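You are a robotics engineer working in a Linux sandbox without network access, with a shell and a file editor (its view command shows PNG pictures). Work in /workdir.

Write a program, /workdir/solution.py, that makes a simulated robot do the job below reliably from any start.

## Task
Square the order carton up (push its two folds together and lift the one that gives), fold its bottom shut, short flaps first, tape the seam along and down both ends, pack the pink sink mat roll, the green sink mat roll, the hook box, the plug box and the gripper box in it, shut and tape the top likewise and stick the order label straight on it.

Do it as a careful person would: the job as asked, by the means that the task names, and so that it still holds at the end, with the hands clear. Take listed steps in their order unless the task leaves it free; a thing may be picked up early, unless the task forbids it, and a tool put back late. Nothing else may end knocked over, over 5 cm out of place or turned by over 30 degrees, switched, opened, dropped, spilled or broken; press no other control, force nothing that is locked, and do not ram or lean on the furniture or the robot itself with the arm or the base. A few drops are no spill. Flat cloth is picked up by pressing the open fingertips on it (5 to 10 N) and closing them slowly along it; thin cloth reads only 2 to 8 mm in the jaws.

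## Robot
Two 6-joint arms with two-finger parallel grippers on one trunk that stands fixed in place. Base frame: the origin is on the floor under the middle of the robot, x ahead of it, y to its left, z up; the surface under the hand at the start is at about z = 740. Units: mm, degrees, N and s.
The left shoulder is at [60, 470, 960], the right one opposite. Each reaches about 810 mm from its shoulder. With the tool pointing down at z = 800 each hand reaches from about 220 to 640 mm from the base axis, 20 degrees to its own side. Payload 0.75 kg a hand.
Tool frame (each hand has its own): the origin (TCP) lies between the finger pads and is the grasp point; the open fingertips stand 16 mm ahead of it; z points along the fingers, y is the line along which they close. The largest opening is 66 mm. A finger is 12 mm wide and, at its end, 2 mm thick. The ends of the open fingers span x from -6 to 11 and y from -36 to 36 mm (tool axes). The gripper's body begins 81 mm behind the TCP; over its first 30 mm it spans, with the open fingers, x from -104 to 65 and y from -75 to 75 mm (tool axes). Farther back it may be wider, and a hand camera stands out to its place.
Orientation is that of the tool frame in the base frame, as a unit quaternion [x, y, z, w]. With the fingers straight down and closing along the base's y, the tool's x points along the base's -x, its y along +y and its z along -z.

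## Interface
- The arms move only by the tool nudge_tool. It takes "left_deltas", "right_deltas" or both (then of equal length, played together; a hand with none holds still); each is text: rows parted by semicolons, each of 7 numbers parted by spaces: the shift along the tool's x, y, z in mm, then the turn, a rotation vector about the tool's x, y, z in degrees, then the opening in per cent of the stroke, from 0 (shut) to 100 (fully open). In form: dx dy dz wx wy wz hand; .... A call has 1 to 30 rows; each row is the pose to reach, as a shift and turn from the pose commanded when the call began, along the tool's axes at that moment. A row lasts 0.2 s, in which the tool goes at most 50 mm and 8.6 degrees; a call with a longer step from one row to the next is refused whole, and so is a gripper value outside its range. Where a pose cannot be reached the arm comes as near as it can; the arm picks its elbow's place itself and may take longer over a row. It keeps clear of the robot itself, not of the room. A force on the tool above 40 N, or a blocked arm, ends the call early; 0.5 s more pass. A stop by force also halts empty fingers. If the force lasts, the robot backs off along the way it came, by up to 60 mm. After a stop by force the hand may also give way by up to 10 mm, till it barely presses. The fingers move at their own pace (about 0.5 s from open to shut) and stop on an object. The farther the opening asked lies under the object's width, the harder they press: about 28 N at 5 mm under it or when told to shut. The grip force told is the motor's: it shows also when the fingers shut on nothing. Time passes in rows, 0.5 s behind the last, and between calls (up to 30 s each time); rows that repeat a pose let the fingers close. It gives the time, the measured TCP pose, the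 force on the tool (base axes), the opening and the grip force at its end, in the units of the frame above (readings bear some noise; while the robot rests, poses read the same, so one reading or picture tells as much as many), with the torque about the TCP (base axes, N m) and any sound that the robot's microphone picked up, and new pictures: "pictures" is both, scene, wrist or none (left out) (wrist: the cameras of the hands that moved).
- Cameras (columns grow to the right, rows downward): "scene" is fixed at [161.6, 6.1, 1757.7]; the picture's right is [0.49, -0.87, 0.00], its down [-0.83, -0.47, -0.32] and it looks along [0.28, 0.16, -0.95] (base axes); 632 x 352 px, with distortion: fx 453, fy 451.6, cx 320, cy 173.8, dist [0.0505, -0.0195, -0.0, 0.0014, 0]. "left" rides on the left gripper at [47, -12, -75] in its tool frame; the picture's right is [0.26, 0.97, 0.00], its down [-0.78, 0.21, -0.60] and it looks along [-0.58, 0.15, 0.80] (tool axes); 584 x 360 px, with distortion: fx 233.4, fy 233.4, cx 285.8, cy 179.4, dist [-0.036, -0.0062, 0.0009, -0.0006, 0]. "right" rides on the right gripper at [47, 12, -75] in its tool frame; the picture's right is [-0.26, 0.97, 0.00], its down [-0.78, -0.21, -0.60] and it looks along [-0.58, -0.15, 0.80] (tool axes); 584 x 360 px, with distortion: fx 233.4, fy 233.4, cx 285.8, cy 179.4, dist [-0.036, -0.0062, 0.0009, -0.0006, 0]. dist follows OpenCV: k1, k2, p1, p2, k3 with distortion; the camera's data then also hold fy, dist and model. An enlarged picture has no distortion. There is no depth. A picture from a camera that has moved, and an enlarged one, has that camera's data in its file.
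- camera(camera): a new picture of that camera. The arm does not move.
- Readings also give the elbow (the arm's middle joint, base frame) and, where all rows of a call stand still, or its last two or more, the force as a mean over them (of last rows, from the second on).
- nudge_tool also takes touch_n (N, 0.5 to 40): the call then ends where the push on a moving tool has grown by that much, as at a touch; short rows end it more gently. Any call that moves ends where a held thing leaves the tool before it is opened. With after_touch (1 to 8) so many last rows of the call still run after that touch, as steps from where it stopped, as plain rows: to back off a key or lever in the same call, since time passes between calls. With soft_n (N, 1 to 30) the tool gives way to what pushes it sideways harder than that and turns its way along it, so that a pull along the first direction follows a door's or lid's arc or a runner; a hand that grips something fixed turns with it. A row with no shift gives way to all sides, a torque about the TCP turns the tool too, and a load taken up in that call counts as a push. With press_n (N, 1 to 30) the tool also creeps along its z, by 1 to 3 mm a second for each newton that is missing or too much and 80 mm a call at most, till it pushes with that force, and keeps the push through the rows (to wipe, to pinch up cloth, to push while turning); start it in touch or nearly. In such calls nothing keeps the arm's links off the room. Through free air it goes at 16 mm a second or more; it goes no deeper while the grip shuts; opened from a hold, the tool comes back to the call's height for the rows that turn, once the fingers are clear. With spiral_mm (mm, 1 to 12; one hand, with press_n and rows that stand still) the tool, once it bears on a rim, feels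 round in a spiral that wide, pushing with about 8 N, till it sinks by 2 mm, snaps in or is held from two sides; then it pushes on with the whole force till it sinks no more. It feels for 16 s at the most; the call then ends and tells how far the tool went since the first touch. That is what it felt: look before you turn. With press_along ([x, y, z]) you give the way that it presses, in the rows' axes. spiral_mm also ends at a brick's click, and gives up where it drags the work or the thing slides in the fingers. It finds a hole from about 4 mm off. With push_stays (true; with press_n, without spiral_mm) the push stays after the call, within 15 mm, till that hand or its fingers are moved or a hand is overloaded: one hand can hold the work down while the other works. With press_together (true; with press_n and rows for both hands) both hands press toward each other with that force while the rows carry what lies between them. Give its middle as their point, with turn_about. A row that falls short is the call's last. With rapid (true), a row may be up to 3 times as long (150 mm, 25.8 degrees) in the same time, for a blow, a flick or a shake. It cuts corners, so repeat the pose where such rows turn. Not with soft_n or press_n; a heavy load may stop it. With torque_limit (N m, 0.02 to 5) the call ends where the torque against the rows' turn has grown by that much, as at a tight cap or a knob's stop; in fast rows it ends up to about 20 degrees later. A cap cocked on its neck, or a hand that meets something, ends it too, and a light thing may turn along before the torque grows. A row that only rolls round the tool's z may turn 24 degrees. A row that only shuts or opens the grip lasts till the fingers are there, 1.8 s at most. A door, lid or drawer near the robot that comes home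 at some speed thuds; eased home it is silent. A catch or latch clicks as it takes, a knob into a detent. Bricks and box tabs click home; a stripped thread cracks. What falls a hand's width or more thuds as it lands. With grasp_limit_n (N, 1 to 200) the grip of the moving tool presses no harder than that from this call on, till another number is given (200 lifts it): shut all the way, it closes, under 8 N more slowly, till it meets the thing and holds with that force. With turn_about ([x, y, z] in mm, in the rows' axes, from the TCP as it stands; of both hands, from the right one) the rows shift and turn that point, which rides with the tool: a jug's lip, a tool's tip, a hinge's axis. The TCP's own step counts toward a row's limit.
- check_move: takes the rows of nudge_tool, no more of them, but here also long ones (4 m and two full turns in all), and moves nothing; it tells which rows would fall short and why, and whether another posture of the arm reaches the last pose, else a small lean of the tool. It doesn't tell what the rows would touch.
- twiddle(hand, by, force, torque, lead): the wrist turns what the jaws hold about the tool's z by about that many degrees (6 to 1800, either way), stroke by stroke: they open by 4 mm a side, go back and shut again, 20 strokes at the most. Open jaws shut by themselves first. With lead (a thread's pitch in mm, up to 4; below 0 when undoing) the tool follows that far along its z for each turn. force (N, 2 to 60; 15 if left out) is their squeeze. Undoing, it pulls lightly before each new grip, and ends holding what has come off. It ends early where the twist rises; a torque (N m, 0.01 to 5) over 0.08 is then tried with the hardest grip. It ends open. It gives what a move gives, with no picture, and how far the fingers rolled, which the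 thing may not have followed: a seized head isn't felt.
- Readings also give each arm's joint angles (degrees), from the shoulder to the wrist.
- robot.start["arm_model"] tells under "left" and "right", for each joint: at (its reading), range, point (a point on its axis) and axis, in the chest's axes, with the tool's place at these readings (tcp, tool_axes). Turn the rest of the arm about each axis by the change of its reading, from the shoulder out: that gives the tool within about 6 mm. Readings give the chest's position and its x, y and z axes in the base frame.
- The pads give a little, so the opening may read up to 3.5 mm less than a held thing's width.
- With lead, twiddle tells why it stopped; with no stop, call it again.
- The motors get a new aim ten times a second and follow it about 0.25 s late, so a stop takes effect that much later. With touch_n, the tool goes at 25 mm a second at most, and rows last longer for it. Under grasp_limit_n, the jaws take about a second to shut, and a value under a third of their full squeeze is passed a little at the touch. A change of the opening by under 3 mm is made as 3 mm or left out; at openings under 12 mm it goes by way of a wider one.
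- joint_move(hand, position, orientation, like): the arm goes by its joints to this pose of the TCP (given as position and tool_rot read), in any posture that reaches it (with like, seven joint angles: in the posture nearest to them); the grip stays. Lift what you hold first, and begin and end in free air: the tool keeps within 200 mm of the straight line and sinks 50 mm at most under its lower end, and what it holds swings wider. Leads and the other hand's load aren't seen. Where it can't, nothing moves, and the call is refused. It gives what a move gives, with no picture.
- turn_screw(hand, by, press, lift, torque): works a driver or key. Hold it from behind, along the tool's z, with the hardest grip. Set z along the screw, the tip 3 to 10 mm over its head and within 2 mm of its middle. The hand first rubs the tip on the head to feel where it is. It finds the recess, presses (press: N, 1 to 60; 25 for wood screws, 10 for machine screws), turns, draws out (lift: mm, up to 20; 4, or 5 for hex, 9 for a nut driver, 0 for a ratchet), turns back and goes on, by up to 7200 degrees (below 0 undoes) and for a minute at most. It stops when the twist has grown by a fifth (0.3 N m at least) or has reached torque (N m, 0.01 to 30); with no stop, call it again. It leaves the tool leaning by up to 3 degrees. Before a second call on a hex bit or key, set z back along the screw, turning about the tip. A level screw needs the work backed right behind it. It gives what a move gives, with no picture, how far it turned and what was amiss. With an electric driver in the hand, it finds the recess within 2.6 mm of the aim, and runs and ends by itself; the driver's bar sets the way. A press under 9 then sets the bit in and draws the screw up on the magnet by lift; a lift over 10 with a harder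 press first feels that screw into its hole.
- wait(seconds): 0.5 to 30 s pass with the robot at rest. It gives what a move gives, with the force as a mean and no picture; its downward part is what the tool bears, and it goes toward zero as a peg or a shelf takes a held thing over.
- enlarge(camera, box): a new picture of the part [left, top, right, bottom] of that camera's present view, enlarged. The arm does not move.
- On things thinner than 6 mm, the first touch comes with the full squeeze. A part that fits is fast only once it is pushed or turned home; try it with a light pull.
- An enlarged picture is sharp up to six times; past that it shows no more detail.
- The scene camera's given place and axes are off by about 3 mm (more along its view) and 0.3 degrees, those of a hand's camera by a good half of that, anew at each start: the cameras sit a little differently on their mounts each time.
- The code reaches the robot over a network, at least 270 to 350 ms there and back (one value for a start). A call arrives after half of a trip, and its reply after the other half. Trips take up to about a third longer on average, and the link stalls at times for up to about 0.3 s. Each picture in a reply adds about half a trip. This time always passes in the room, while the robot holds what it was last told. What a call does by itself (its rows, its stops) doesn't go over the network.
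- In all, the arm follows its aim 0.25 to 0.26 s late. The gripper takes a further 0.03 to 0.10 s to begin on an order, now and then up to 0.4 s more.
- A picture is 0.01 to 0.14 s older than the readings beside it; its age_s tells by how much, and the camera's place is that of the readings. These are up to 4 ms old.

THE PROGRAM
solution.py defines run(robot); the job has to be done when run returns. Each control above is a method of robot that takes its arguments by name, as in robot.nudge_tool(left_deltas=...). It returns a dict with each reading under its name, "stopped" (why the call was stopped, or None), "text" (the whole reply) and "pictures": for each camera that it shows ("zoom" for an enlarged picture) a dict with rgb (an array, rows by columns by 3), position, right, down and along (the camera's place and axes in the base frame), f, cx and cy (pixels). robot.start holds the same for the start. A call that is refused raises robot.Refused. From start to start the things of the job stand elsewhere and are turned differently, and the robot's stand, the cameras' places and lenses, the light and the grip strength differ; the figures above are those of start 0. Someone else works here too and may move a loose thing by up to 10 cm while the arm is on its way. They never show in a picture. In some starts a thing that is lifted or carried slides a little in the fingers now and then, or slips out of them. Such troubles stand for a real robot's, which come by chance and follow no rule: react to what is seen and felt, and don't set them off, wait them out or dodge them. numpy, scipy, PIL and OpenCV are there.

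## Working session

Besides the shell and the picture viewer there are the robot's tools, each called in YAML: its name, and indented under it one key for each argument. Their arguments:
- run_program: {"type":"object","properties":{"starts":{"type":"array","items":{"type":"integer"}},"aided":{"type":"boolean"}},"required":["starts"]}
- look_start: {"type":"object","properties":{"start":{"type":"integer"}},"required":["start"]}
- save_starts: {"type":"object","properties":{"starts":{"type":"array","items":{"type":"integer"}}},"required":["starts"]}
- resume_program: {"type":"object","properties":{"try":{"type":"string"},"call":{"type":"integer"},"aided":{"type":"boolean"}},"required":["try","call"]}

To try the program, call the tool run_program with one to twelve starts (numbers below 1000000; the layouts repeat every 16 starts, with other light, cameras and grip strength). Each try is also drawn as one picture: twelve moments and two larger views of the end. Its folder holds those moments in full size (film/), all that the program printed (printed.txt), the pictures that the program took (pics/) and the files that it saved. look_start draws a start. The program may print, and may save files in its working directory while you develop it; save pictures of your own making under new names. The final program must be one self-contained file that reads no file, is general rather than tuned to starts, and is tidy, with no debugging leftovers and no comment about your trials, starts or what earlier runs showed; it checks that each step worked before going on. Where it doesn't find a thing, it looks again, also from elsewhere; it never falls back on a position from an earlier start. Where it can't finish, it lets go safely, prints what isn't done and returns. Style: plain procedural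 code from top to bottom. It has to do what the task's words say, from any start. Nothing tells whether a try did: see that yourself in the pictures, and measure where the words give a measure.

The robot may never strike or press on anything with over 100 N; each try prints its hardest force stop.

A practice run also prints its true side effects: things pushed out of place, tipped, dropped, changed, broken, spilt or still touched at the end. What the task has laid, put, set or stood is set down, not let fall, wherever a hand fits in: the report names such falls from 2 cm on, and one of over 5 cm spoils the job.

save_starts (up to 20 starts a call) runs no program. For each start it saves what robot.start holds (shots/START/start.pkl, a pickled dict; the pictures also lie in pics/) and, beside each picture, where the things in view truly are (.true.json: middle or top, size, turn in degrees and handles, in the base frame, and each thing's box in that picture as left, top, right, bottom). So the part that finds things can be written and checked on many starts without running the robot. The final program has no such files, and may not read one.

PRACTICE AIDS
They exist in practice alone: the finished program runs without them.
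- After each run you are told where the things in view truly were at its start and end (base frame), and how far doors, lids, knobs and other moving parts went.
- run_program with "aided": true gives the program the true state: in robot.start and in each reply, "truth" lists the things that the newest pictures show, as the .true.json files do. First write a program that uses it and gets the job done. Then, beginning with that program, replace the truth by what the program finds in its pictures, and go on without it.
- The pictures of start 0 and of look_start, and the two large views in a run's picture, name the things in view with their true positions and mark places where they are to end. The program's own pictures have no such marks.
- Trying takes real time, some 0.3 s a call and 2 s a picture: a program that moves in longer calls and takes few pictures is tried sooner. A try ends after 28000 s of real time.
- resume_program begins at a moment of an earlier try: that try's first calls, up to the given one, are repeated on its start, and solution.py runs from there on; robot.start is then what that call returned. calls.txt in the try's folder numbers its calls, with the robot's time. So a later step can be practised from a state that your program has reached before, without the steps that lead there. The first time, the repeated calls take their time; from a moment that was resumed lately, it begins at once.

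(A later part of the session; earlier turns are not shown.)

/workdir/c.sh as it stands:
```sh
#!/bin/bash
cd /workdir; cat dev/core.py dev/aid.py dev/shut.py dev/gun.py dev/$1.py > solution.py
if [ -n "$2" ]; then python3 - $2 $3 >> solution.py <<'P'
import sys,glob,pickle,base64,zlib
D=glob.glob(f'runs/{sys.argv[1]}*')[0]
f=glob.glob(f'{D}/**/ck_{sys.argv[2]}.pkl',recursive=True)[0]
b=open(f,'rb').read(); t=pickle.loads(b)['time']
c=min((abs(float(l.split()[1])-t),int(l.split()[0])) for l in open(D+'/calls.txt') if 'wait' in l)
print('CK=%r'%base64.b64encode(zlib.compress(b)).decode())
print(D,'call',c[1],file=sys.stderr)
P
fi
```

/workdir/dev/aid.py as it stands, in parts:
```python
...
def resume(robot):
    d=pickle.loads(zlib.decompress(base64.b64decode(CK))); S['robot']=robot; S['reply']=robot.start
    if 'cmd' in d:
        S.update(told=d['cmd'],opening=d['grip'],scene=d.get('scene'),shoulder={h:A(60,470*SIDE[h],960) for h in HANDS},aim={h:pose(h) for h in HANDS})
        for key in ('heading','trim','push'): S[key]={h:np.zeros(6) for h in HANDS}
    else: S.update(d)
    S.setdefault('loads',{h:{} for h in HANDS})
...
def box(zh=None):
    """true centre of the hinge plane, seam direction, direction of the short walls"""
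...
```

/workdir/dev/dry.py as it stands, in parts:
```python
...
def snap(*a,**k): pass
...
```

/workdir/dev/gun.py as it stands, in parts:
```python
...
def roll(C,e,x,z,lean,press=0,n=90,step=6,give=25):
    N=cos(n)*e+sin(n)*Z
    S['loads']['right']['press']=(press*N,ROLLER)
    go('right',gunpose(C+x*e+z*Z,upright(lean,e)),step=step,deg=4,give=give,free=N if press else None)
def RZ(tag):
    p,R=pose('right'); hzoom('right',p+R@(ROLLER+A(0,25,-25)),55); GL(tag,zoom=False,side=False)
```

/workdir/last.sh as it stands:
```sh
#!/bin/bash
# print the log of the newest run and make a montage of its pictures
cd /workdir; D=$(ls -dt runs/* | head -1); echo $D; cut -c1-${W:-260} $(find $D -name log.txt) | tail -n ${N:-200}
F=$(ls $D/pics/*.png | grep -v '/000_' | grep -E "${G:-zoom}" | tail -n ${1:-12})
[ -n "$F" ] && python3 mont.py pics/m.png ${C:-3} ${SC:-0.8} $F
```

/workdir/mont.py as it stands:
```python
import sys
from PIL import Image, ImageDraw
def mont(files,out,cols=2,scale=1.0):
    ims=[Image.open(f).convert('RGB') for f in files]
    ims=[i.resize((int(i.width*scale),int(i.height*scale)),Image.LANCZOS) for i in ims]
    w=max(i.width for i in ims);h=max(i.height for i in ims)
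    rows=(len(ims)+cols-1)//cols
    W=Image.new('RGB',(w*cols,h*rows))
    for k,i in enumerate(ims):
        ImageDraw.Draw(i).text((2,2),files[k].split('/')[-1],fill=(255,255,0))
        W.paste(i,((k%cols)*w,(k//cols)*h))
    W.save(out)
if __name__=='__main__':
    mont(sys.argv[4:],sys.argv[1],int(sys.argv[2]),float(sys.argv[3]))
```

resume_program:
  try: "044_start15"
  call: 216
  aided: true

```text
start 15: the program ran to its end; ended at 379 s after 17 calls; force stops 0; side effects: order carton front bottom is still touched; order gun is still touched; picture: runs/045_start15/film.png
truly, at the start (base frame, mm): sink mat roll middle [410.0, 310.0, 760.0], turned 0.0 degrees; order carton inside top [395.0, 120.0, 828.0], turned -90.0 degrees; sink mat roll middle [410.0, 385.0, 760.0], turned 0.0 degrees; hook box middle [345.0, -230.0, 757.0], turned 0.0 degrees; plug box middle [440.0, -230.0, 757.0], turned 0.0 degrees; gripper box middle [530.0, -230.0, 755.0], turned 0.0 degrees; order label middle [620.0, 330.0, 815.0], turned -90.0 degrees; order carton left bottom flap middle [350.0, 155.0, 749.0], turned to 0.0 degrees (shut 90.0, open 0.0); order carton back bottom flap middle [346.0, -50.0, 752.0], turned to 0.0 degrees (shut 90.0, open 0.0); order carton left wall middle [440.0, 155.0, 749.0], turned to 2.0 degrees (shut 90.0, open 0.0); order carton front bottom flap middle [346.0, 120.0, 742.0], turned to 0.0 degrees (shut 90.0, open 0.0); order carton back wall middle [440.0, -50.0, 752.0], turned to 178.0 degrees (shut 90.0, open 0.0); order carton left top flap middle [530.0, 155.0, 749.0], turned to 0.0 degrees (shut 90.0, open 0.0); order carton back top flap middle [534.0, -50.0, 752.0], turned to 0.0 degrees (shut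 90.0, open 0.0); order carton front top flap middle [534.0, 120.0, 742.0], turned to 0.0 degrees (shut 90.0, open 0.0); label feeder middle [646.0, 330.0, 777.0], turned -90.0 degrees
truly, at the end (base frame, mm): order carton middle [390.0, 56.0, 876.0], turned -178.0 degrees; sink mat roll middle [413.0, 302.0, 760.0], turned 0.0 degrees; order carton inside top [394.0, -30.0, 921.0], turned -178.0 degrees; sink mat roll middle [410.0, 385.0, 760.0], turned 0.0 degrees; hook box middle [345.0, -230.0, 757.0], turned 0.0 degrees; plug box middle [440.0, -230.0, 757.0], turned 0.0 degrees; gripper box middle [530.0, -230.0, 755.0], turned 0.0 degrees; order label middle [620.0, 330.0, 815.0], turned -90.0 degrees; order carton front bottom flap middle [392.0, 13.0, 927.0], turned to 90.0 degrees (shut 90.0, open 0.0); red tape gun middle [127.0, -43.0, 947.0], turned 6.0 degrees; order carton left bottom flap middle [470.0, -26.0, 923.0], turned to 89.9 degrees (shut 90.0, open 0.0); order carton right bottom flap middle [313.0, -35.0, 923.0], turned to 89.9 degrees (shut 90.0, open 0.0); order carton back bottom flap middle [392.0, -74.0, 927.0], turned to 90.2 degrees (shut 90.0, open 0.0); order carton left wall middle [514.0, -25.0, 876.0], turned to 88.5 degrees (shut 90.0, open 0.0); order carton front top flap middle [390.0, 55.0, 783.0], turned to 2.2 degrees (shut 90.0, open 0.0); order carton right wall middle [270.0, -35.0, 876.0], turned to 88.5 degrees (shut 90.0, open 0.0)
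truly, parts that move: order carton left bottom flap turns from 90 (shut) to 0 (open) degrees: 0 at the start, 0 to 90 on the way, 89.9 at the end; order carton back bottom flap turns from 90 (shut) to 0 (open) degrees: 0 at the start, 0 to 90.3 on the way, 90.2 at the end; order carton left wall turns from 90 (shut) to 0 (open) degrees: 2 at the start, 2 to 88.5 on the way, 88.5 at the end; order carton front bottom flap turns from 90 (shut) to 0 (open) degrees: 0 at the start, 0 to 90 on the way, 90 at the end; order carton back wall turns from 90 (shut) to 0 (open) degrees: 178 at the start, 91.5 to 178 on the way, 91.5 at the end; order carton left top flap turns from 90 (shut) to 0 (open) degrees: 0 at the start, 0 to 0 on the way, 0 at the end; order carton back top flap turns from 90 (shut) to 0 (open) degrees: 0 at the start, 0 to 0 on the way, 0 at the end; order carton front top flap turns from 90 (shut) to 0 (open) degrees: 0 at the start, 0 to 2.5 on the way, 2.2 at the end
```

```bash
cd /workdir; N=80 ./last.sh 9
```

```text
runs/045_start15
-122,12 t=364 |l p[400,46,946] m[0,-2,6] u[0,0,0] F[0,0,17] w0 |r p[118,-41,1061] m[0,1,3] u[-1,2,5] F[1,1,2] w22 || BB=90 FB=90 LB=90 RB=90 sh=88 l[513,-26,876] r[269,-35,876] in[393,-30,921],-178
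    roller(read) [268, -39, 942] rot [-0.0, 0.3, 0.4] Tq [-0.12, -0.16, 0.0] handle [42.9, -1.5, -9.1] centre [-49.8, 16.8, -3.6] []
[73.9, -7.7, 0.0, 140.7, 154.1, 46.1, -43.0]
-130,9 t=366 |l p[400,46,946] m[0,-2,6] u[0,0,0] F[1,0,18] w0 |r p[98,-44,1029] m[6,-1,2] u[-6,2,2] F[2,0,0] w22 || BB=90 FB=90 LB=90 RB=90 sh=88 l[513,-26,876] r[269,-35,876] in[393,-30,921],-178
    roller(read) [268, -45, 941] rot [-0.1, -1.0, -0.6] Tq [-0.17, 0.37, 0.03] handle [43.5, -0.3, -9.6] centre [-49.9, 16.5, -3.2] []
[79.4, -3.4, 0.0, 144.4, 165.1, 51.8, -63.3]
-135,2 t=369 |l p[400,46,946] m[0,-2,6] u[0,0,0] F[0,-1,18] w0 |r p[83,-43,1000] m[7,0,4] u[-7,3,-3] F[1,0,-2] w22 || BB=90 FB=90 LB=90 RB=90 sh=88 l[513,-26,876] r[269,-35,876] in[393,-30,921],-178
    roller(read) [265, -42, 941] rot [-1.2, -0.4, -1.9] Tq [-0.16, 0.34, 0.02] handle [43.9, -0.1, -9.4] centre [-49.8, 17.2, -3.7] []
[82.8, 3.6, 0.0, 146.3, 170.1, 61.3, -77.0]
-136,-12 t=371 |l p[400,46,946] m[0,-2,6] u[0,0,0] F[2,-2,17] w0 |r p[75,-42,989] m[-1,1,7] u[-7,1,-10] F[-4,2,2] w22 || BB=90 FB=90 LB=90 RB=90 sh=88 l[513,-26,876] r[269,-35,876] in[393,-30,921],-178
    roller(read) [257, -35, 932] rot [-1.3, 1.3, -2.6] Tq [-0.13, -0.37, -0.11] handle [43.7, -0.1, -9.3] centre [-49.2, 17.7, -4.2] []
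[83.6, 6.7, 0.0, 146.4, 169.5, 65.0, -78.0]
-136,-25 t=373 |l p[400,46,946] m[0,-2,6] u[0,0,0] F[1,0,17] w0 |r p[70,-43,973] m[-5,1,4] u[-7,0,-13] F[-3,2,4] w23 || BB=90 FB=90 LB=90 RB=90 sh=88 l[513,-26,876] r[269,-35,876] in[393,-30,921],-178
    roller(read) [251, -36, 912] rot [-1.0, 1.0, -1.4] Tq [-0.02, -0.74, 0.19] handle [44.6, -4.3, -9.1] centre [-46.8, 22.5, -3.6] []
[84.9, 10.1, 0.0, 146.8, 171.4, 68.3, -78.2]
   >> heard: rip
-136,-40 t=374 |l p[400,46,946] m[0,-2,6] u[0,0,0] F[1,0,16] w0 |r p[79,-46,945] m[3,-3,-9] u[-7,3,-4] F[-2,1,-1] w22 || BB=90 FB=90 LB=90 RB=90 sh=88 l[514,-25,876] r[270,-36,876] in[394,-30,921],-178
    roller(read) [257, -50, 876] rot [0.2, -1.7, 1.4] Tq [-0.17, 0.61, 0.0] handle [44.9, 1.0, -9.6] centre [-49.0, 15.8, -3.2] []
[84.9, 15.3, 0.0, 147.6, 174.2, 72.4, -77.0]
-136,-55 t=376 |l p[400,46,946] m[0,-2,6] u[0,0,0] F[0,-1,17] w0 |r p[77,-42,940] m[1,2,1] u[-7,1,-5] F[-4,-3,0] w22 || BB=90 FB=90 LB=90 RB=90 sh=88 l[514,-25,876] r[270,-36,876] in[394,-30,921],-178
    roller(read) [257, -39, 876] rot [0.1, 0.2, -0.3] Tq [-0.12, 0.52, -0.07] handle [45.0, 1.4, -9.3] centre [-48.3, 15.2, -3.9] []
[83.9, 17.5, 0.0, 146.5, 171.3, 74.1, -77.9]
```

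View /workdir/pics/m.png

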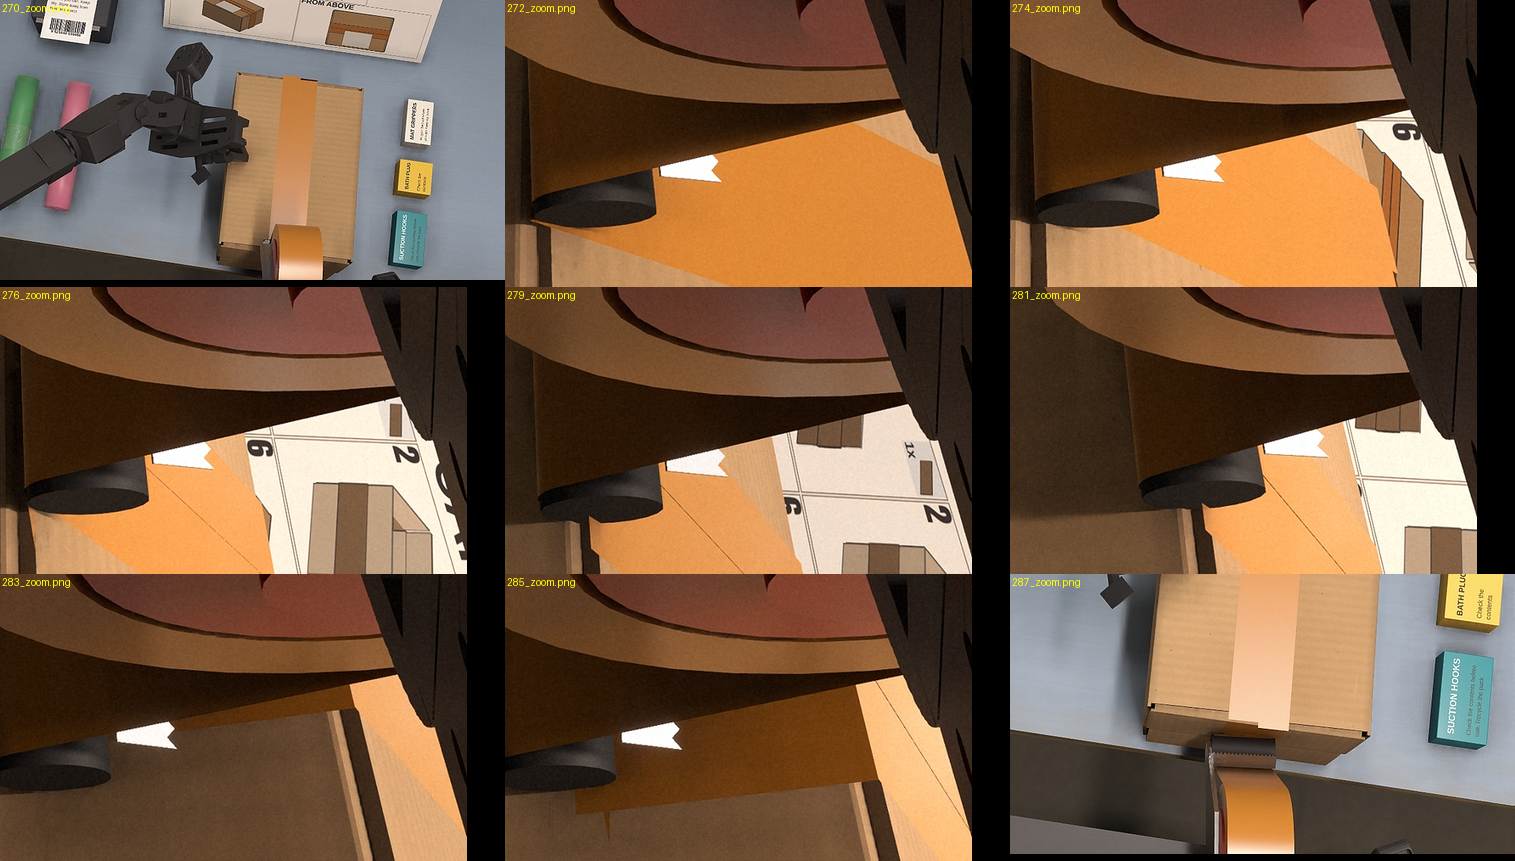

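```bash
cd /workdir; cat > dev/e29.py <<'E'
def run(robot):
    resume(robot)
    C,e,t=box(); C=C+6*Z-6*t
    for x,z,l,p,n in ((-136,-68,80,4,180),(-136,-80,80,4,180),(-136,-80,65,4,180),(-136,-80,55,4,180),(-136,-80,45,4,180),(-138,-80,38,4,180),(-150,-80,45,0,180),(-170,-80,60,0,180),(-180,-20,70,0,180)):
        roll(C,e,x,z,l,p,n); RZ(f'{x},{z},{l}')
    snap(C-120*e,70)
E
./c.sh e29 045 m
```

```text
runs/045_start15 call 232
```

resume_program:
  try: "045_start15"
  call: 232
  aided: true

```text
start 15: the program ran to its end; ended at 402 s after 20 calls; force stops 0; side effects: order carton front bottom is still touched; order gun is still touched; picture: runs/046_start15/film.png
truly, at the start (base frame, mm): sink mat roll middle [410.0, 310.0, 760.0], turned 0.0 degrees; order carton inside top [395.0, 120.0, 828.0], turned -90.0 degrees; sink mat roll middle [410.0, 385.0, 760.0], turned 0.0 degrees; hook box middle [345.0, -230.0, 757.0], turned 0.0 degrees; plug box middle [440.0, -230.0, 757.0], turned 0.0 degrees; gripper box middle [530.0, -230.0, 755.0], turned 0.0 degrees; order label middle [620.0, 330.0, 815.0], turned -90.0 degrees; order carton left bottom flap middle [350.0, 155.0, 749.0], turned to 0.0 degrees (shut 90.0, open 0.0); order carton back bottom flap middle [346.0, -50.0, 752.0], turned to 0.0 degrees (shut 90.0, open 0.0); order carton left wall middle [440.0, 155.0, 749.0], turned to 2.0 degrees (shut 90.0, open 0.0); order carton front bottom flap middle [346.0, 120.0, 742.0], turned to 0.0 degrees (shut 90.0, open 0.0); order carton back wall middle [440.0, -50.0, 752.0], turned to 178.0 degrees (shut 90.0, open 0.0); order carton left top flap middle [530.0, 155.0, 749.0], turned to 0.0 degrees (shut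 90.0, open 0.0); order carton back top flap middle [534.0, -50.0, 752.0], turned to 0.0 degrees (shut 90.0, open 0.0); order carton front top flap middle [534.0, 120.0, 742.0], turned to 0.0 degrees (shut 90.0, open 0.0); label feeder middle [646.0, 330.0, 777.0], turned -90.0 degrees
truly, at the end (base frame, mm): order carton middle [390.0, 57.0, 876.0], turned -178.0 degrees; sink mat roll middle [413.0, 302.0, 760.0], turned 0.0 degrees; order carton inside top [394.0, -30.0, 921.0], turned -178.0 degrees; sink mat roll middle [410.0, 385.0, 760.0], turned 0.0 degrees; hook box middle [345.0, -230.0, 757.0], turned 0.0 degrees; plug box middle [440.0, -230.0, 757.0], turned 0.0 degrees; gripper box middle [530.0, -230.0, 755.0], turned 0.0 degrees; order label middle [620.0, 330.0, 815.0], turned -90.0 degrees; order carton front bottom flap middle [392.0, 13.0, 927.0], turned to 90.0 degrees (shut 90.0, open 0.0); red tape gun middle [108.0, -45.0, 991.0], turned 4.0 degrees; order carton left bottom flap middle [470.0, -26.0, 923.0], turned to 89.9 degrees (shut 90.0, open 0.0); order carton right bottom flap middle [313.0, -35.0, 923.0], turned to 89.9 degrees (shut 90.0, open 0.0); order carton back bottom flap middle [392.0, -74.0, 927.0], turned to 90.1 degrees (shut 90.0, open 0.0); order carton front top flap middle [390.0, 55.0, 783.0], turned to 2.2 degrees (shut 90.0, open 0.0); order carton right wall middle [270.0, -35.0, 876.0], turned to 88.5 degrees (shut 90.0, open 0.0); order carton back wall middle [393.0, -117.0, 876.0], turned to 91.5 degrees (shut 90.0, open 0.0)
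truly, parts that move: order carton left bottom flap turns from 90 (shut) to 0 (open) degrees: 0 at the start, 0 to 90 on the way, 89.9 at the end; order carton back bottom flap turns from 90 (shut) to 0 (open) degrees: 0 at the start, 0 to 90.2 on the way, 90.1 at the end; order carton left wall turns from 90 (shut) to 0 (open) degrees: 2 at the start, 2 to 88.5 on the way, 88.5 at the end; order carton front bottom flap turns from 90 (shut) to 0 (open) degrees: 0 at the start, 0 to 90 on the way, 90 at the end; order carton back wall turns from 90 (shut) to 0 (open) degrees: 178 at the start, 91.5 to 178 on the way, 91.5 at the end; order carton left top flap turns from 90 (shut) to 0 (open) degrees: 0 at the start, 0 to 0 on the way, 0 at the end; order carton back top flap turns from 90 (shut) to 0 (open) degrees: 0 at the start, 0 to 0 on the way, 0 at the end; order carton front top flap turns from 90 (shut) to 0 (open) degrees: 0 at the start, 0 to 2.5 on the way, 2.2 at the end
```

```bash
cd /workdir; N=80 ./last.sh 12
```

```text
runs/046_start15
-136,-68,80 t=380 |l p[400,46,946] m[0,-2,6] u[0,0,0] F[0,0,16] w0 |r p[77,-43,926] m[1,0,0] u[-7,1,-5] F[-3,-2,0] w22 || BB=90 FB=90 LB=90 RB=90 sh=88 l[514,-25,876] r[270,-35,876] in[394,-30,921],-178
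    roller(read) [257, -41, 861] rot [0.2, -0.1, 0.1] Tq [-0.17, 0.46, -0.05] handle [45.6, 1.7, -9.7] centre [-48.7, 15.4, -4.0] []
-136,-80,80 t=382 |l p[400,46,946] m[0,-2,6] u[0,0,0] F[-1,0,17] w0 |r p[77,-44,914] m[0,-1,0] u[-7,2,-5] F[-3,-2,0] w22 || BB=90 FB=90 LB=90 RB=90 sh=88 r[270,-35,876] in[394,-30,921],-178
    roller(read) [256, -42, 849] rot [0.1, -0.1, 0.1] Tq [-0.16, 0.54, -0.05] handle [45.4, 2.0, -9.6] centre [-48.9, 15.7, -3.8] []
-136,-80,65 t=385 |l p[400,46,946] m[0,-2,6] u[0,0,0] F[0,1,17] w0 |r p[100,-42,956] m[1,1,-2] u[-7,2,-3] F[-3,-1,-10] w22 || BB=90 FB=90 LB=90 RB=90 sh=88 r[270,-35,876] in[394,-30,921],-178
    roller(read) [258, -38, 850] rot [-0.2, 0.5, -0.9] Tq [0.07, 0.51, -0.05] handle [45.2, 1.3, -9.6] centre [-48.4, 15.7, -3.5] []
-136,-80,55 t=387 |l p[400,46,946] m[0,-2,6] u[0,0,0] F[1,0,17] w0 |r p[124,-42,983] m[3,0,-1] u[-7,2,-2] F[-2,-1,-9] w22 || BB=90 FB=90 LB=90 RB=90 sh=88 r[270,-35,876] in[394,-30,921],-178
    roller(read) [260, -42, 849] rot [-0.1, -0.4, -0.4] Tq [0.09, 0.45, 0.01] handle [46.0, 0.9, -8.5] centre [-47.9, 14.7, -3.8] []
-136,-80,45 t=390 |l p[400,46,946] m[0,-2,6] u[0,0,0] F[0,0,16] w0 |r p[146,-40,1007] m[0,0,2] u[-7,2,-4] F[-3,-1,-8] w22 || BB=90 FB=90 LB=90 RB=90 sh=88 r[270,-35,876] in[394,-30,921],-178
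    roller(read) [258, -39, 852] rot [0.4, 0.6, -0.8] Tq [0.04, 0.33, -0.17] handle [45.5, 0.3, -7.9] centre [-48.3, 14.8, -3.7] []
-138,-80,38 t=392 |l p[400,46,946] m[0,-2,6] u[0,0,0] F[1,0,16] w0 |r p[157,-39,1019] m[-8,1,2] u[-7,0,-6] F[-6,1,-6] w22 || BB=90 FB=90 LB=90 RB=90 sh=88 r[270,-35,876] in[394,-30,921],-178
    roller(read) [249, -37, 852] rot [0.4, 0.8, -0.8] Tq [-0.08, 0.42, -0.17] handle [46.0, -0.2, -6.8] centre [-47.9, 14.4, -4.6] []
-150,-80,45 t=394 |l p[400,46,946] m[0,-2,6] u[0,0,0] F[0,0,17] w0 |r p[126,-43,1003] m[-7,-2,-2] u[0,2,-4] F[0,0,-1] w22 || BB=90 FB=90 LB=90 RB=90 sh=88 r[270,-35,876] in[394,-30,921],-178
    roller(read) [228, -43, 842] rot [-0.0, -0.1, 2.6] Tq [-0.16, 0.3, 0.02] handle [45.5, 0.7, -7.4] centre [-48.0, 15.7, -4.8] []
-170,-80,60 t=398 |l p[400,46,946] m[0,-2,6] u[0,0,0] F[0,0,18] w0 |r p[76,-44,972] m[1,-1,0] u[-1,3,-4] F[1,0,-1] w22 || BB=90 FB=90 LB=90 RB=90 sh=88 r[270,-35,876] in[394,-30,921],-178
    roller(read) [223, -43, 849] rot [-0.4, -0.1, -0.1] Tq [-0.06, 0.32, 0.05] handle [45.3, 1.1, -7.5] centre [-48.9, 16.0, -5.3] []
   >> right hand out of reach, approached as far as the arm can: row 7 (row 7: joint 4 at its end (1 is at the shoulder); short by 7.0 mm and 1.0 degrees)
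-180,-20,70 t=401 |l p[400,46,946] m[0,-2,6] u[0,0,0] F[1,-1,17] w0 |r p[57,-42,996] m[10,2,-8] u[-11,0,5] F[0,1,-10] w22 || BB=90 FB=90 LB=90 RB=90 sh=88 r[270,-35,876] in[394,-30,921],-178
    roller(read) [218, -39, 893] rot [0.6, 0.5, 2.7] Tq [0.09, 0.39, -0.06] handle [45.1, 0.7, -8.6] centre [-48.9, 15.1, -5.8] []
```

View /workdir/pics/m.png

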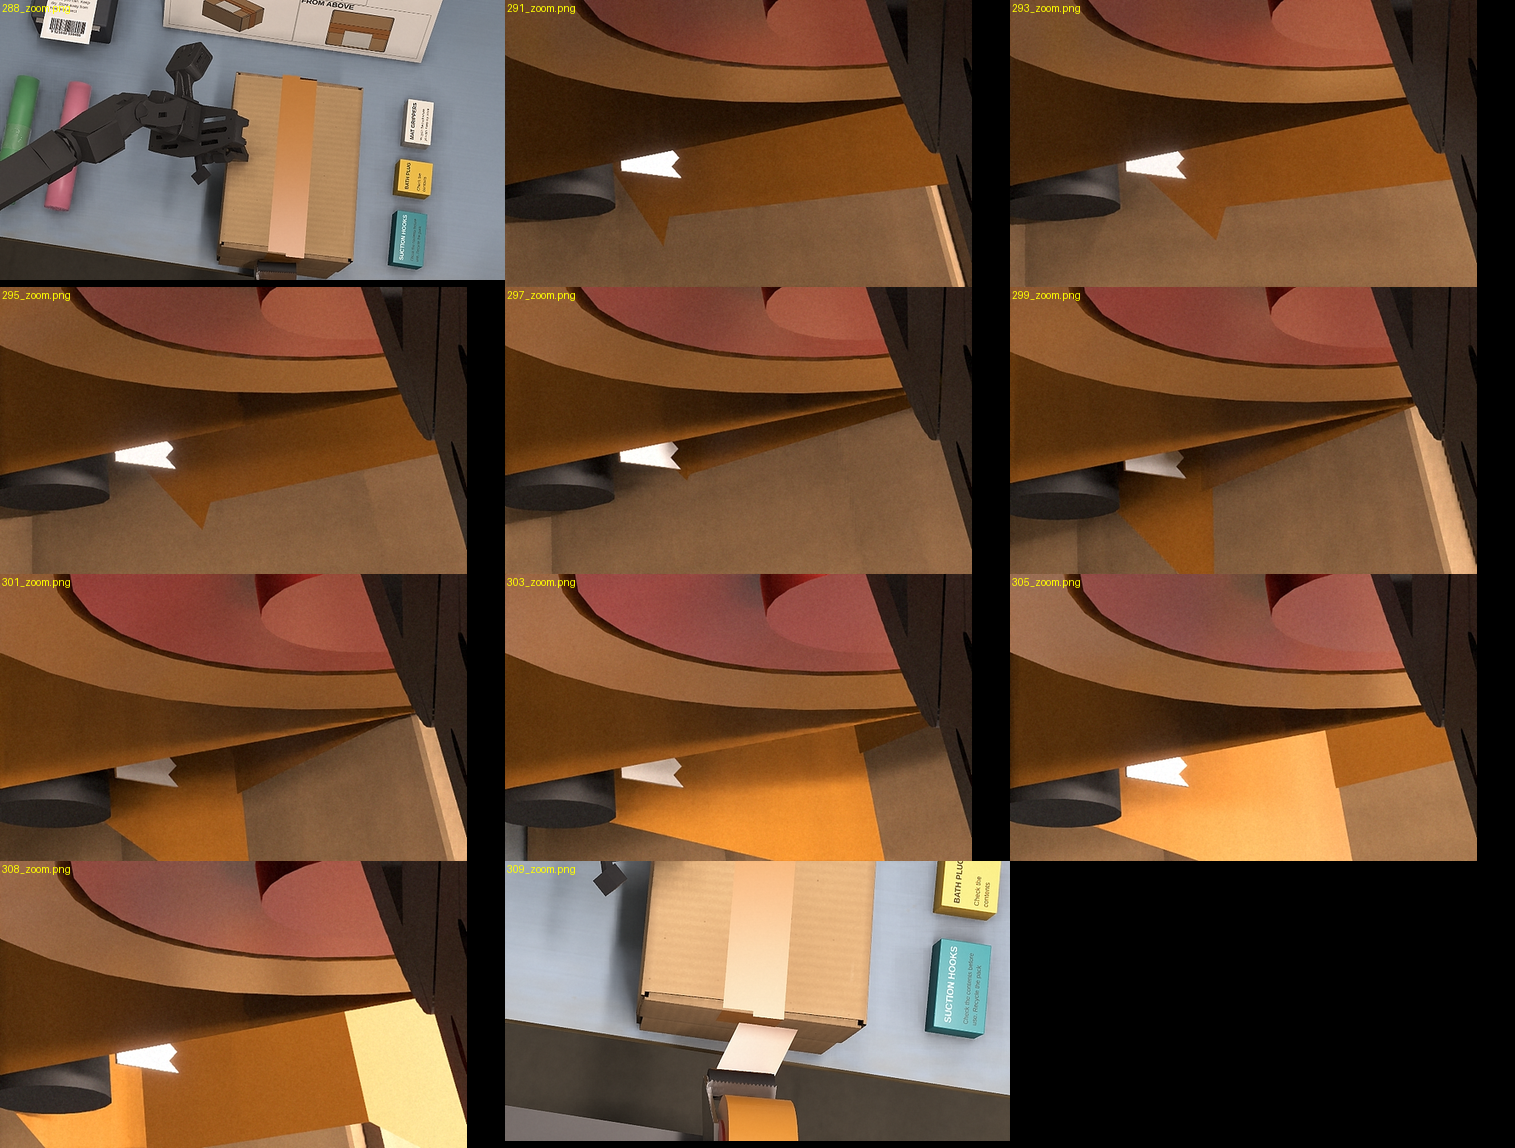

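```bash
cd /workdir; cat > dev/e29.py <<'E'
def run(robot):
    resume(robot)
    C,e,t=box(); C=C+6*Z-6*t
    for x,z,l,p,n in ((-136,-64,60,3,180),(-136,-64,45,3,180),(-137,-64,37,3,180),(-140,-64,30,3,180),(-143,-64,22,3,180),(-143,-70,22,3,180),(-150,-70,22,0,180),(-170,-60,25,0,180),(-180,-20,40,0,180)):
        roll(C,e,x,z,l,p,n); RZ(f'{x},{z},{l}')
    snap(C-120*e,70)
E
./c.sh e29 045 m
```

```text
runs/045_start15 call 232
```

resume_program:
  try: "045_start15"
  call: 232
  aided: true

```text
start 15: the program ran to its end; ended at 402 s after 20 calls; force stops 0; side effects: order carton front bottom is still touched; order gun is still touched; picture: runs/047_start15/film.png
truly, at the start (base frame, mm): sink mat roll middle [410.0, 310.0, 760.0], turned 0.0 degrees; order carton inside top [395.0, 120.0, 828.0], turned -90.0 degrees; sink mat roll middle [410.0, 385.0, 760.0], turned 0.0 degrees; hook box middle [345.0, -230.0, 757.0], turned 0.0 degrees; plug box middle [440.0, -230.0, 757.0], turned 0.0 degrees; gripper box middle [530.0, -230.0, 755.0], turned 0.0 degrees; order label middle [620.0, 330.0, 815.0], turned -90.0 degrees; order carton left bottom flap middle [350.0, 155.0, 749.0], turned to 0.0 degrees (shut 90.0, open 0.0); order carton back bottom flap middle [346.0, -50.0, 752.0], turned to 0.0 degrees (shut 90.0, open 0.0); order carton left wall middle [440.0, 155.0, 749.0], turned to 2.0 degrees (shut 90.0, open 0.0); order carton front bottom flap middle [346.0, 120.0, 742.0], turned to 0.0 degrees (shut 90.0, open 0.0); order carton back wall middle [440.0, -50.0, 752.0], turned to 178.0 degrees (shut 90.0, open 0.0); order carton left top flap middle [530.0, 155.0, 749.0], turned to 0.0 degrees (shut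 90.0, open 0.0); order carton back top flap middle [534.0, -50.0, 752.0], turned to 0.0 degrees (shut 90.0, open 0.0); order carton front top flap middle [534.0, 120.0, 742.0], turned to 0.0 degrees (shut 90.0, open 0.0); label feeder middle [646.0, 330.0, 777.0], turned -90.0 degrees
truly, at the end (base frame, mm): order carton middle [390.0, 56.0, 876.0], turned -178.0 degrees; sink mat roll middle [413.0, 302.0, 760.0], turned 0.0 degrees; order carton inside top [394.0, -30.0, 921.0], turned -178.0 degrees; sink mat roll middle [410.0, 385.0, 760.0], turned 0.0 degrees; hook box middle [345.0, -230.0, 757.0], turned 0.0 degrees; plug box middle [440.0, -230.0, 757.0], turned 0.0 degrees; gripper box middle [530.0, -230.0, 755.0], turned 0.0 degrees; order label middle [620.0, 330.0, 815.0], turned -90.0 degrees; order carton front bottom flap middle [392.0, 13.0, 927.0], turned to 90.0 degrees (shut 90.0, open 0.0); red tape gun middle [161.0, -46.0, 1047.0], turned 3.0 degrees; order carton left bottom flap middle [470.0, -26.0, 923.0], turned to 89.9 degrees (shut 90.0, open 0.0); order carton right bottom flap middle [313.0, -35.0, 923.0], turned to 89.9 degrees (shut 90.0, open 0.0); order carton back bottom flap middle [392.0, -74.0, 927.0], turned to 90.1 degrees (shut 90.0, open 0.0); order carton left wall middle [514.0, -25.0, 876.0], turned to 88.5 degrees (shut 90.0, open 0.0); order carton front top flap middle [390.0, 55.0, 783.0], turned to 2.2 degrees (shut 90.0, open 0.0); order carton right wall middle [270.0, -36.0, 876.0], turned to 88.5 degrees (shut 90.0, open 0.0)
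truly, parts that move: order carton left bottom flap turns from 90 (shut) to 0 (open) degrees: 0 at the start, 0 to 89.9 on the way, 89.9 at the end; order carton back bottom flap turns from 90 (shut) to 0 (open) degrees: 0 at the start, 0 to 90.2 on the way, 90.1 at the end; order carton left wall turns from 90 (shut) to 0 (open) degrees: 2 at the start, 2 to 88.5 on the way, 88.5 at the end; order carton front bottom flap turns from 90 (shut) to 0 (open) degrees: 0 at the start, 0 to 90 on the way, 90 at the end; order carton back wall turns from 90 (shut) to 0 (open) degrees: 178 at the start, 178 to 178 on the way, 178 at the end; order carton left top flap turns from 90 (shut) to 0 (open) degrees: 0 at the start, 0 to 0 on the way, 0 at the end; order carton back top flap turns from 90 (shut) to 0 (open) degrees: 0 at the start, 0 to 0 on the way, 0 at the end; order carton front top flap turns from 90 (shut) to 0 (open) degrees: 0 at the start, 0 to 2.2 on the way, 2.2 at the end
```

```bash
cd /workdir; N=80 ./last.sh 12 | sed 's/|l p.*|r/|r/; s/||.*//'
```

```text
runs/047_start15
-136,-64,60 t=382 |r p[112,-42,986] m[2,0,-2] u[-7,1,-3] F[-1,-1,-10] w22 
    roller(read) [259, -41, 865] rot [0.1, -0.0, -0.5] Tq [0.09, 0.27, 0.01] handle [45.2, 1.0, -9.2] centre [-47.9, 15.7, -3.2] []
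-136,-64,45 t=385 |r p[148,-42,1021] m[2,-1,-1] u[-7,3,-3] F[-1,1,-8] w22 
    roller(read) [260, -42, 866] rot [0.1, -0.0, -0.7] Tq [0.07, 0.27, 0.01] handle [45.7, 0.5, -9.0] centre [-48.7, 14.4, -2.7] []
-137,-64,37 t=387 |r p[165,-39,1036] m[-3,1,1] u[-7,1,-4] F[-3,-1,-7] w22 
    roller(read) [253, -38, 866] rot [0.5, 0.5, -0.2] Tq [-0.1, 0.36, -0.1] handle [45.0, 0.6, -8.0] centre [-48.3, 14.3, -3.3] []
-140,-64,30 t=389 |r p[180,-38,1046] m[-7,1,2] u[-7,0,-6] F[-4,0,-5] w22 
    roller(read) [245, -39, 867] rot [0.7, 0.4, 0.1] Tq [-0.15, 0.44, -0.09] handle [45.3, 0.5, -7.7] centre [-48.4, 15.0, -3.6] []
-143,-64,22 t=391 |r p[197,-37,1056] m[-12,2,5] u[-6,-2,-10] F[-7,-3,0] w22 
    roller(read) [237, -36, 870] rot [0.2, 1.0, -0.1] Tq [-0.12, 0.44, -0.14] handle [46.2, 0.0, -6.9] centre [-48.3, 14.8, -4.3] []
-143,-70,22 t=393 |r p[196,-37,1055] m[-13,2,9] u[-6,-4,-19] F[-6,2,4] w22 
    roller(read) [237, -34, 868] rot [0.5, 1.5, -0.3] Tq [-0.14, 0.6, -0.1] handle [46.1, -0.3, -4.6] centre [-48.4, 13.9, -6.9] []
-150,-70,22 t=395 |r p[183,-41,1039] m[-19,-3,-7] u[13,-1,-13] F[0,3,-1] w22 
    roller(read) [218, -43, 851] rot [0.5, 0.3, 1.4] Tq [-0.02, 0.21, 0.01] handle [46.1, -0.0, -4.8] centre [-47.8, 13.8, -7.0] []
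-170,-60,25 t=397 |r p[184,-42,1043] m[11,-3,-10] u[1,1,-3] F[3,3,-6] w22 
    roller(read) [231, -50, 859] rot [-0.9, -1.8, 0.6] Tq [0.12, 0.21, 0.11] handle [45.7, -0.1, -6.3] centre [-48.7, 14.2, -5.9] []
-180,-20,40 t=401 |r p[118,-41,1075] m[1,1,0] u[0,1,-3] F[2,6,-6] w22 
    roller(read) [214, -41, 910] rot [-0.3, 0.3, -0.1] Tq [0.02, 0.26, 0.02] handle [45.1, -0.1, -6.8] centre [-48.8, 15.0, -5.7] []
```

View /workdir/pics/m.png

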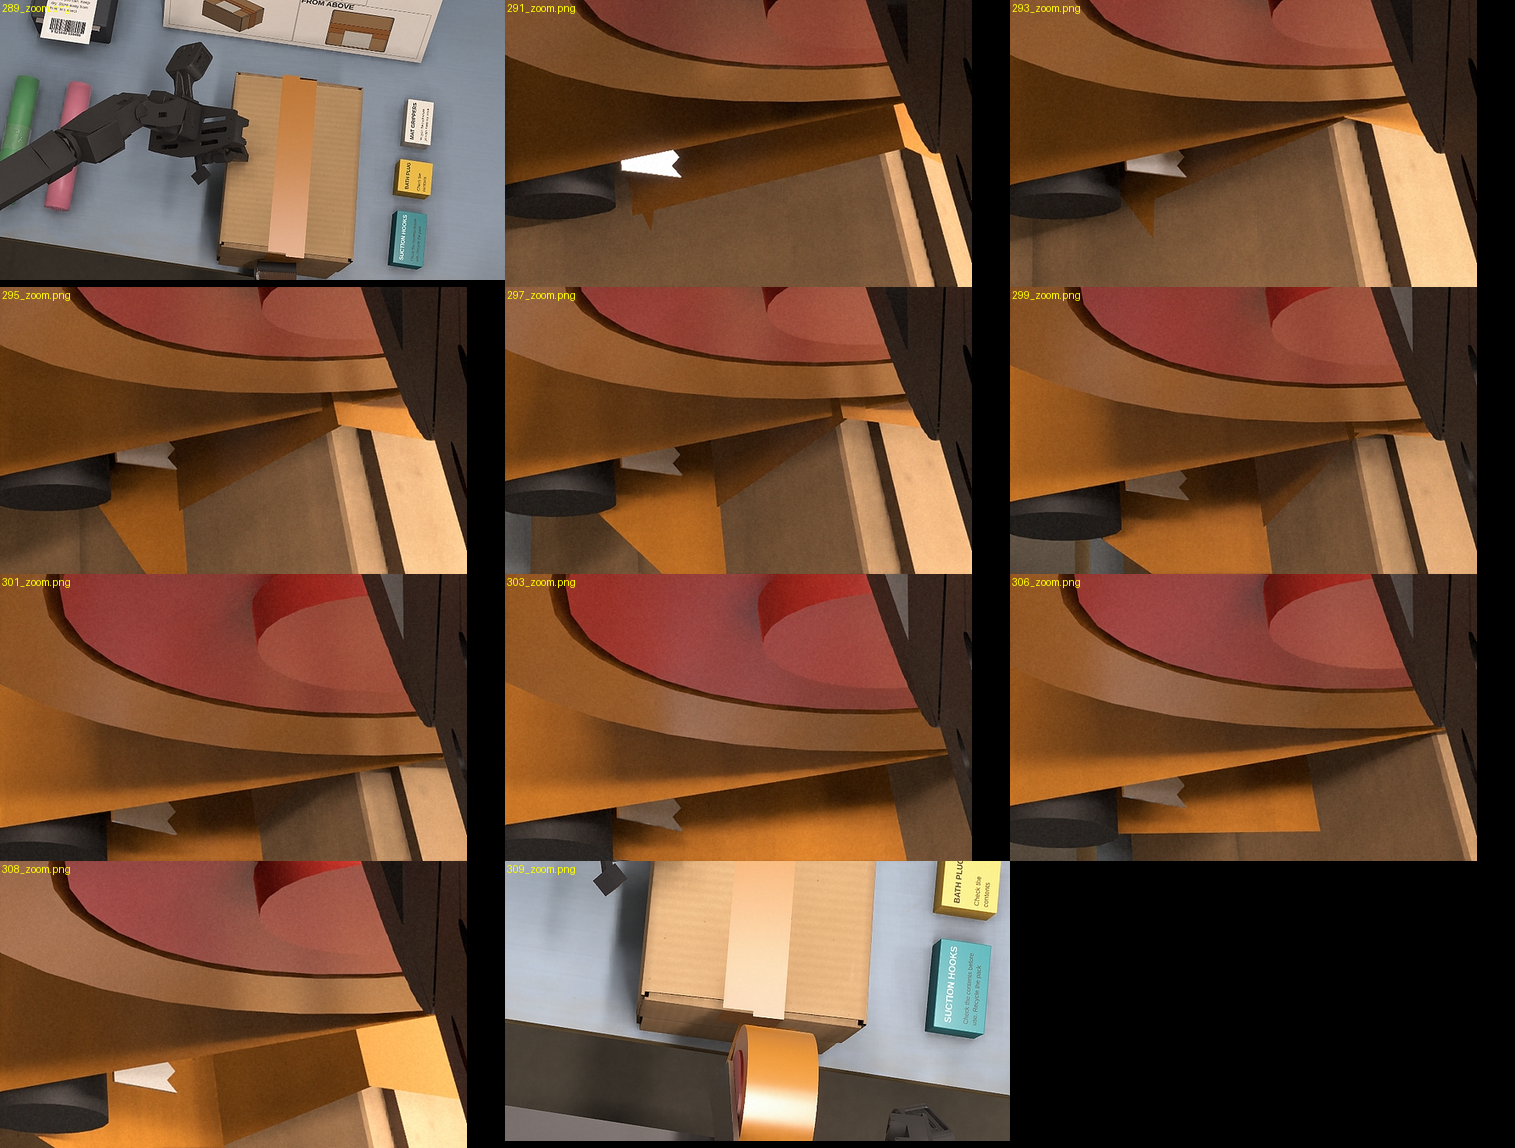

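```bash
cd /workdir
ls runs/042*/pics runs/012*/pics runs/011*/pics| head -80; ls pics
```

```text
runs/011_start15/pics:
000_left.json
000_left.png
000_right.json
000_right.png
000_scene.json
000_scene.png
009_scene.json
009_scene.png
010_zoom.json
010_zoom.png
012_zoom.json
012_zoom.png
015_zoom.json
015_zoom.png
018_zoom.json
018_zoom.png
019_left.json
019_left.png

runs/012_start15/pics:
000_left.json
000_left.png
000_right.json
000_right.png
000_scene.json
000_scene.png
014_scene.json
014_scene.png
015_zoom.json
015_zoom.png
019_zoom.json
019_zoom.png
020_left.json
020_left.png
028_zoom.json
028_zoom.png
035_zoom.json
035_zoom.png

runs/042_start15/pics:
254_zoom.json
254_zoom.png
255_zoom.json
255_zoom.png
257_left.json
257_left.png
258_zoom.json
258_zoom.png
261_zoom.json
261_zoom.png
263_zoom.json
263_zoom.png
all0.png
all1.png
m.png
o.png
o5.png
o7.png
```

```bash
cd /workdir; python3 mont.py pics/m.png 3 1.0 runs/042*/pics/25[4578]*.png runs/042*/pics/26*.png runs/012*/pics/0[123]*zoom.png runs/011*/pics/010_zoom.png runs/012*/pics/020_left.png
```

```text
(no output)
```

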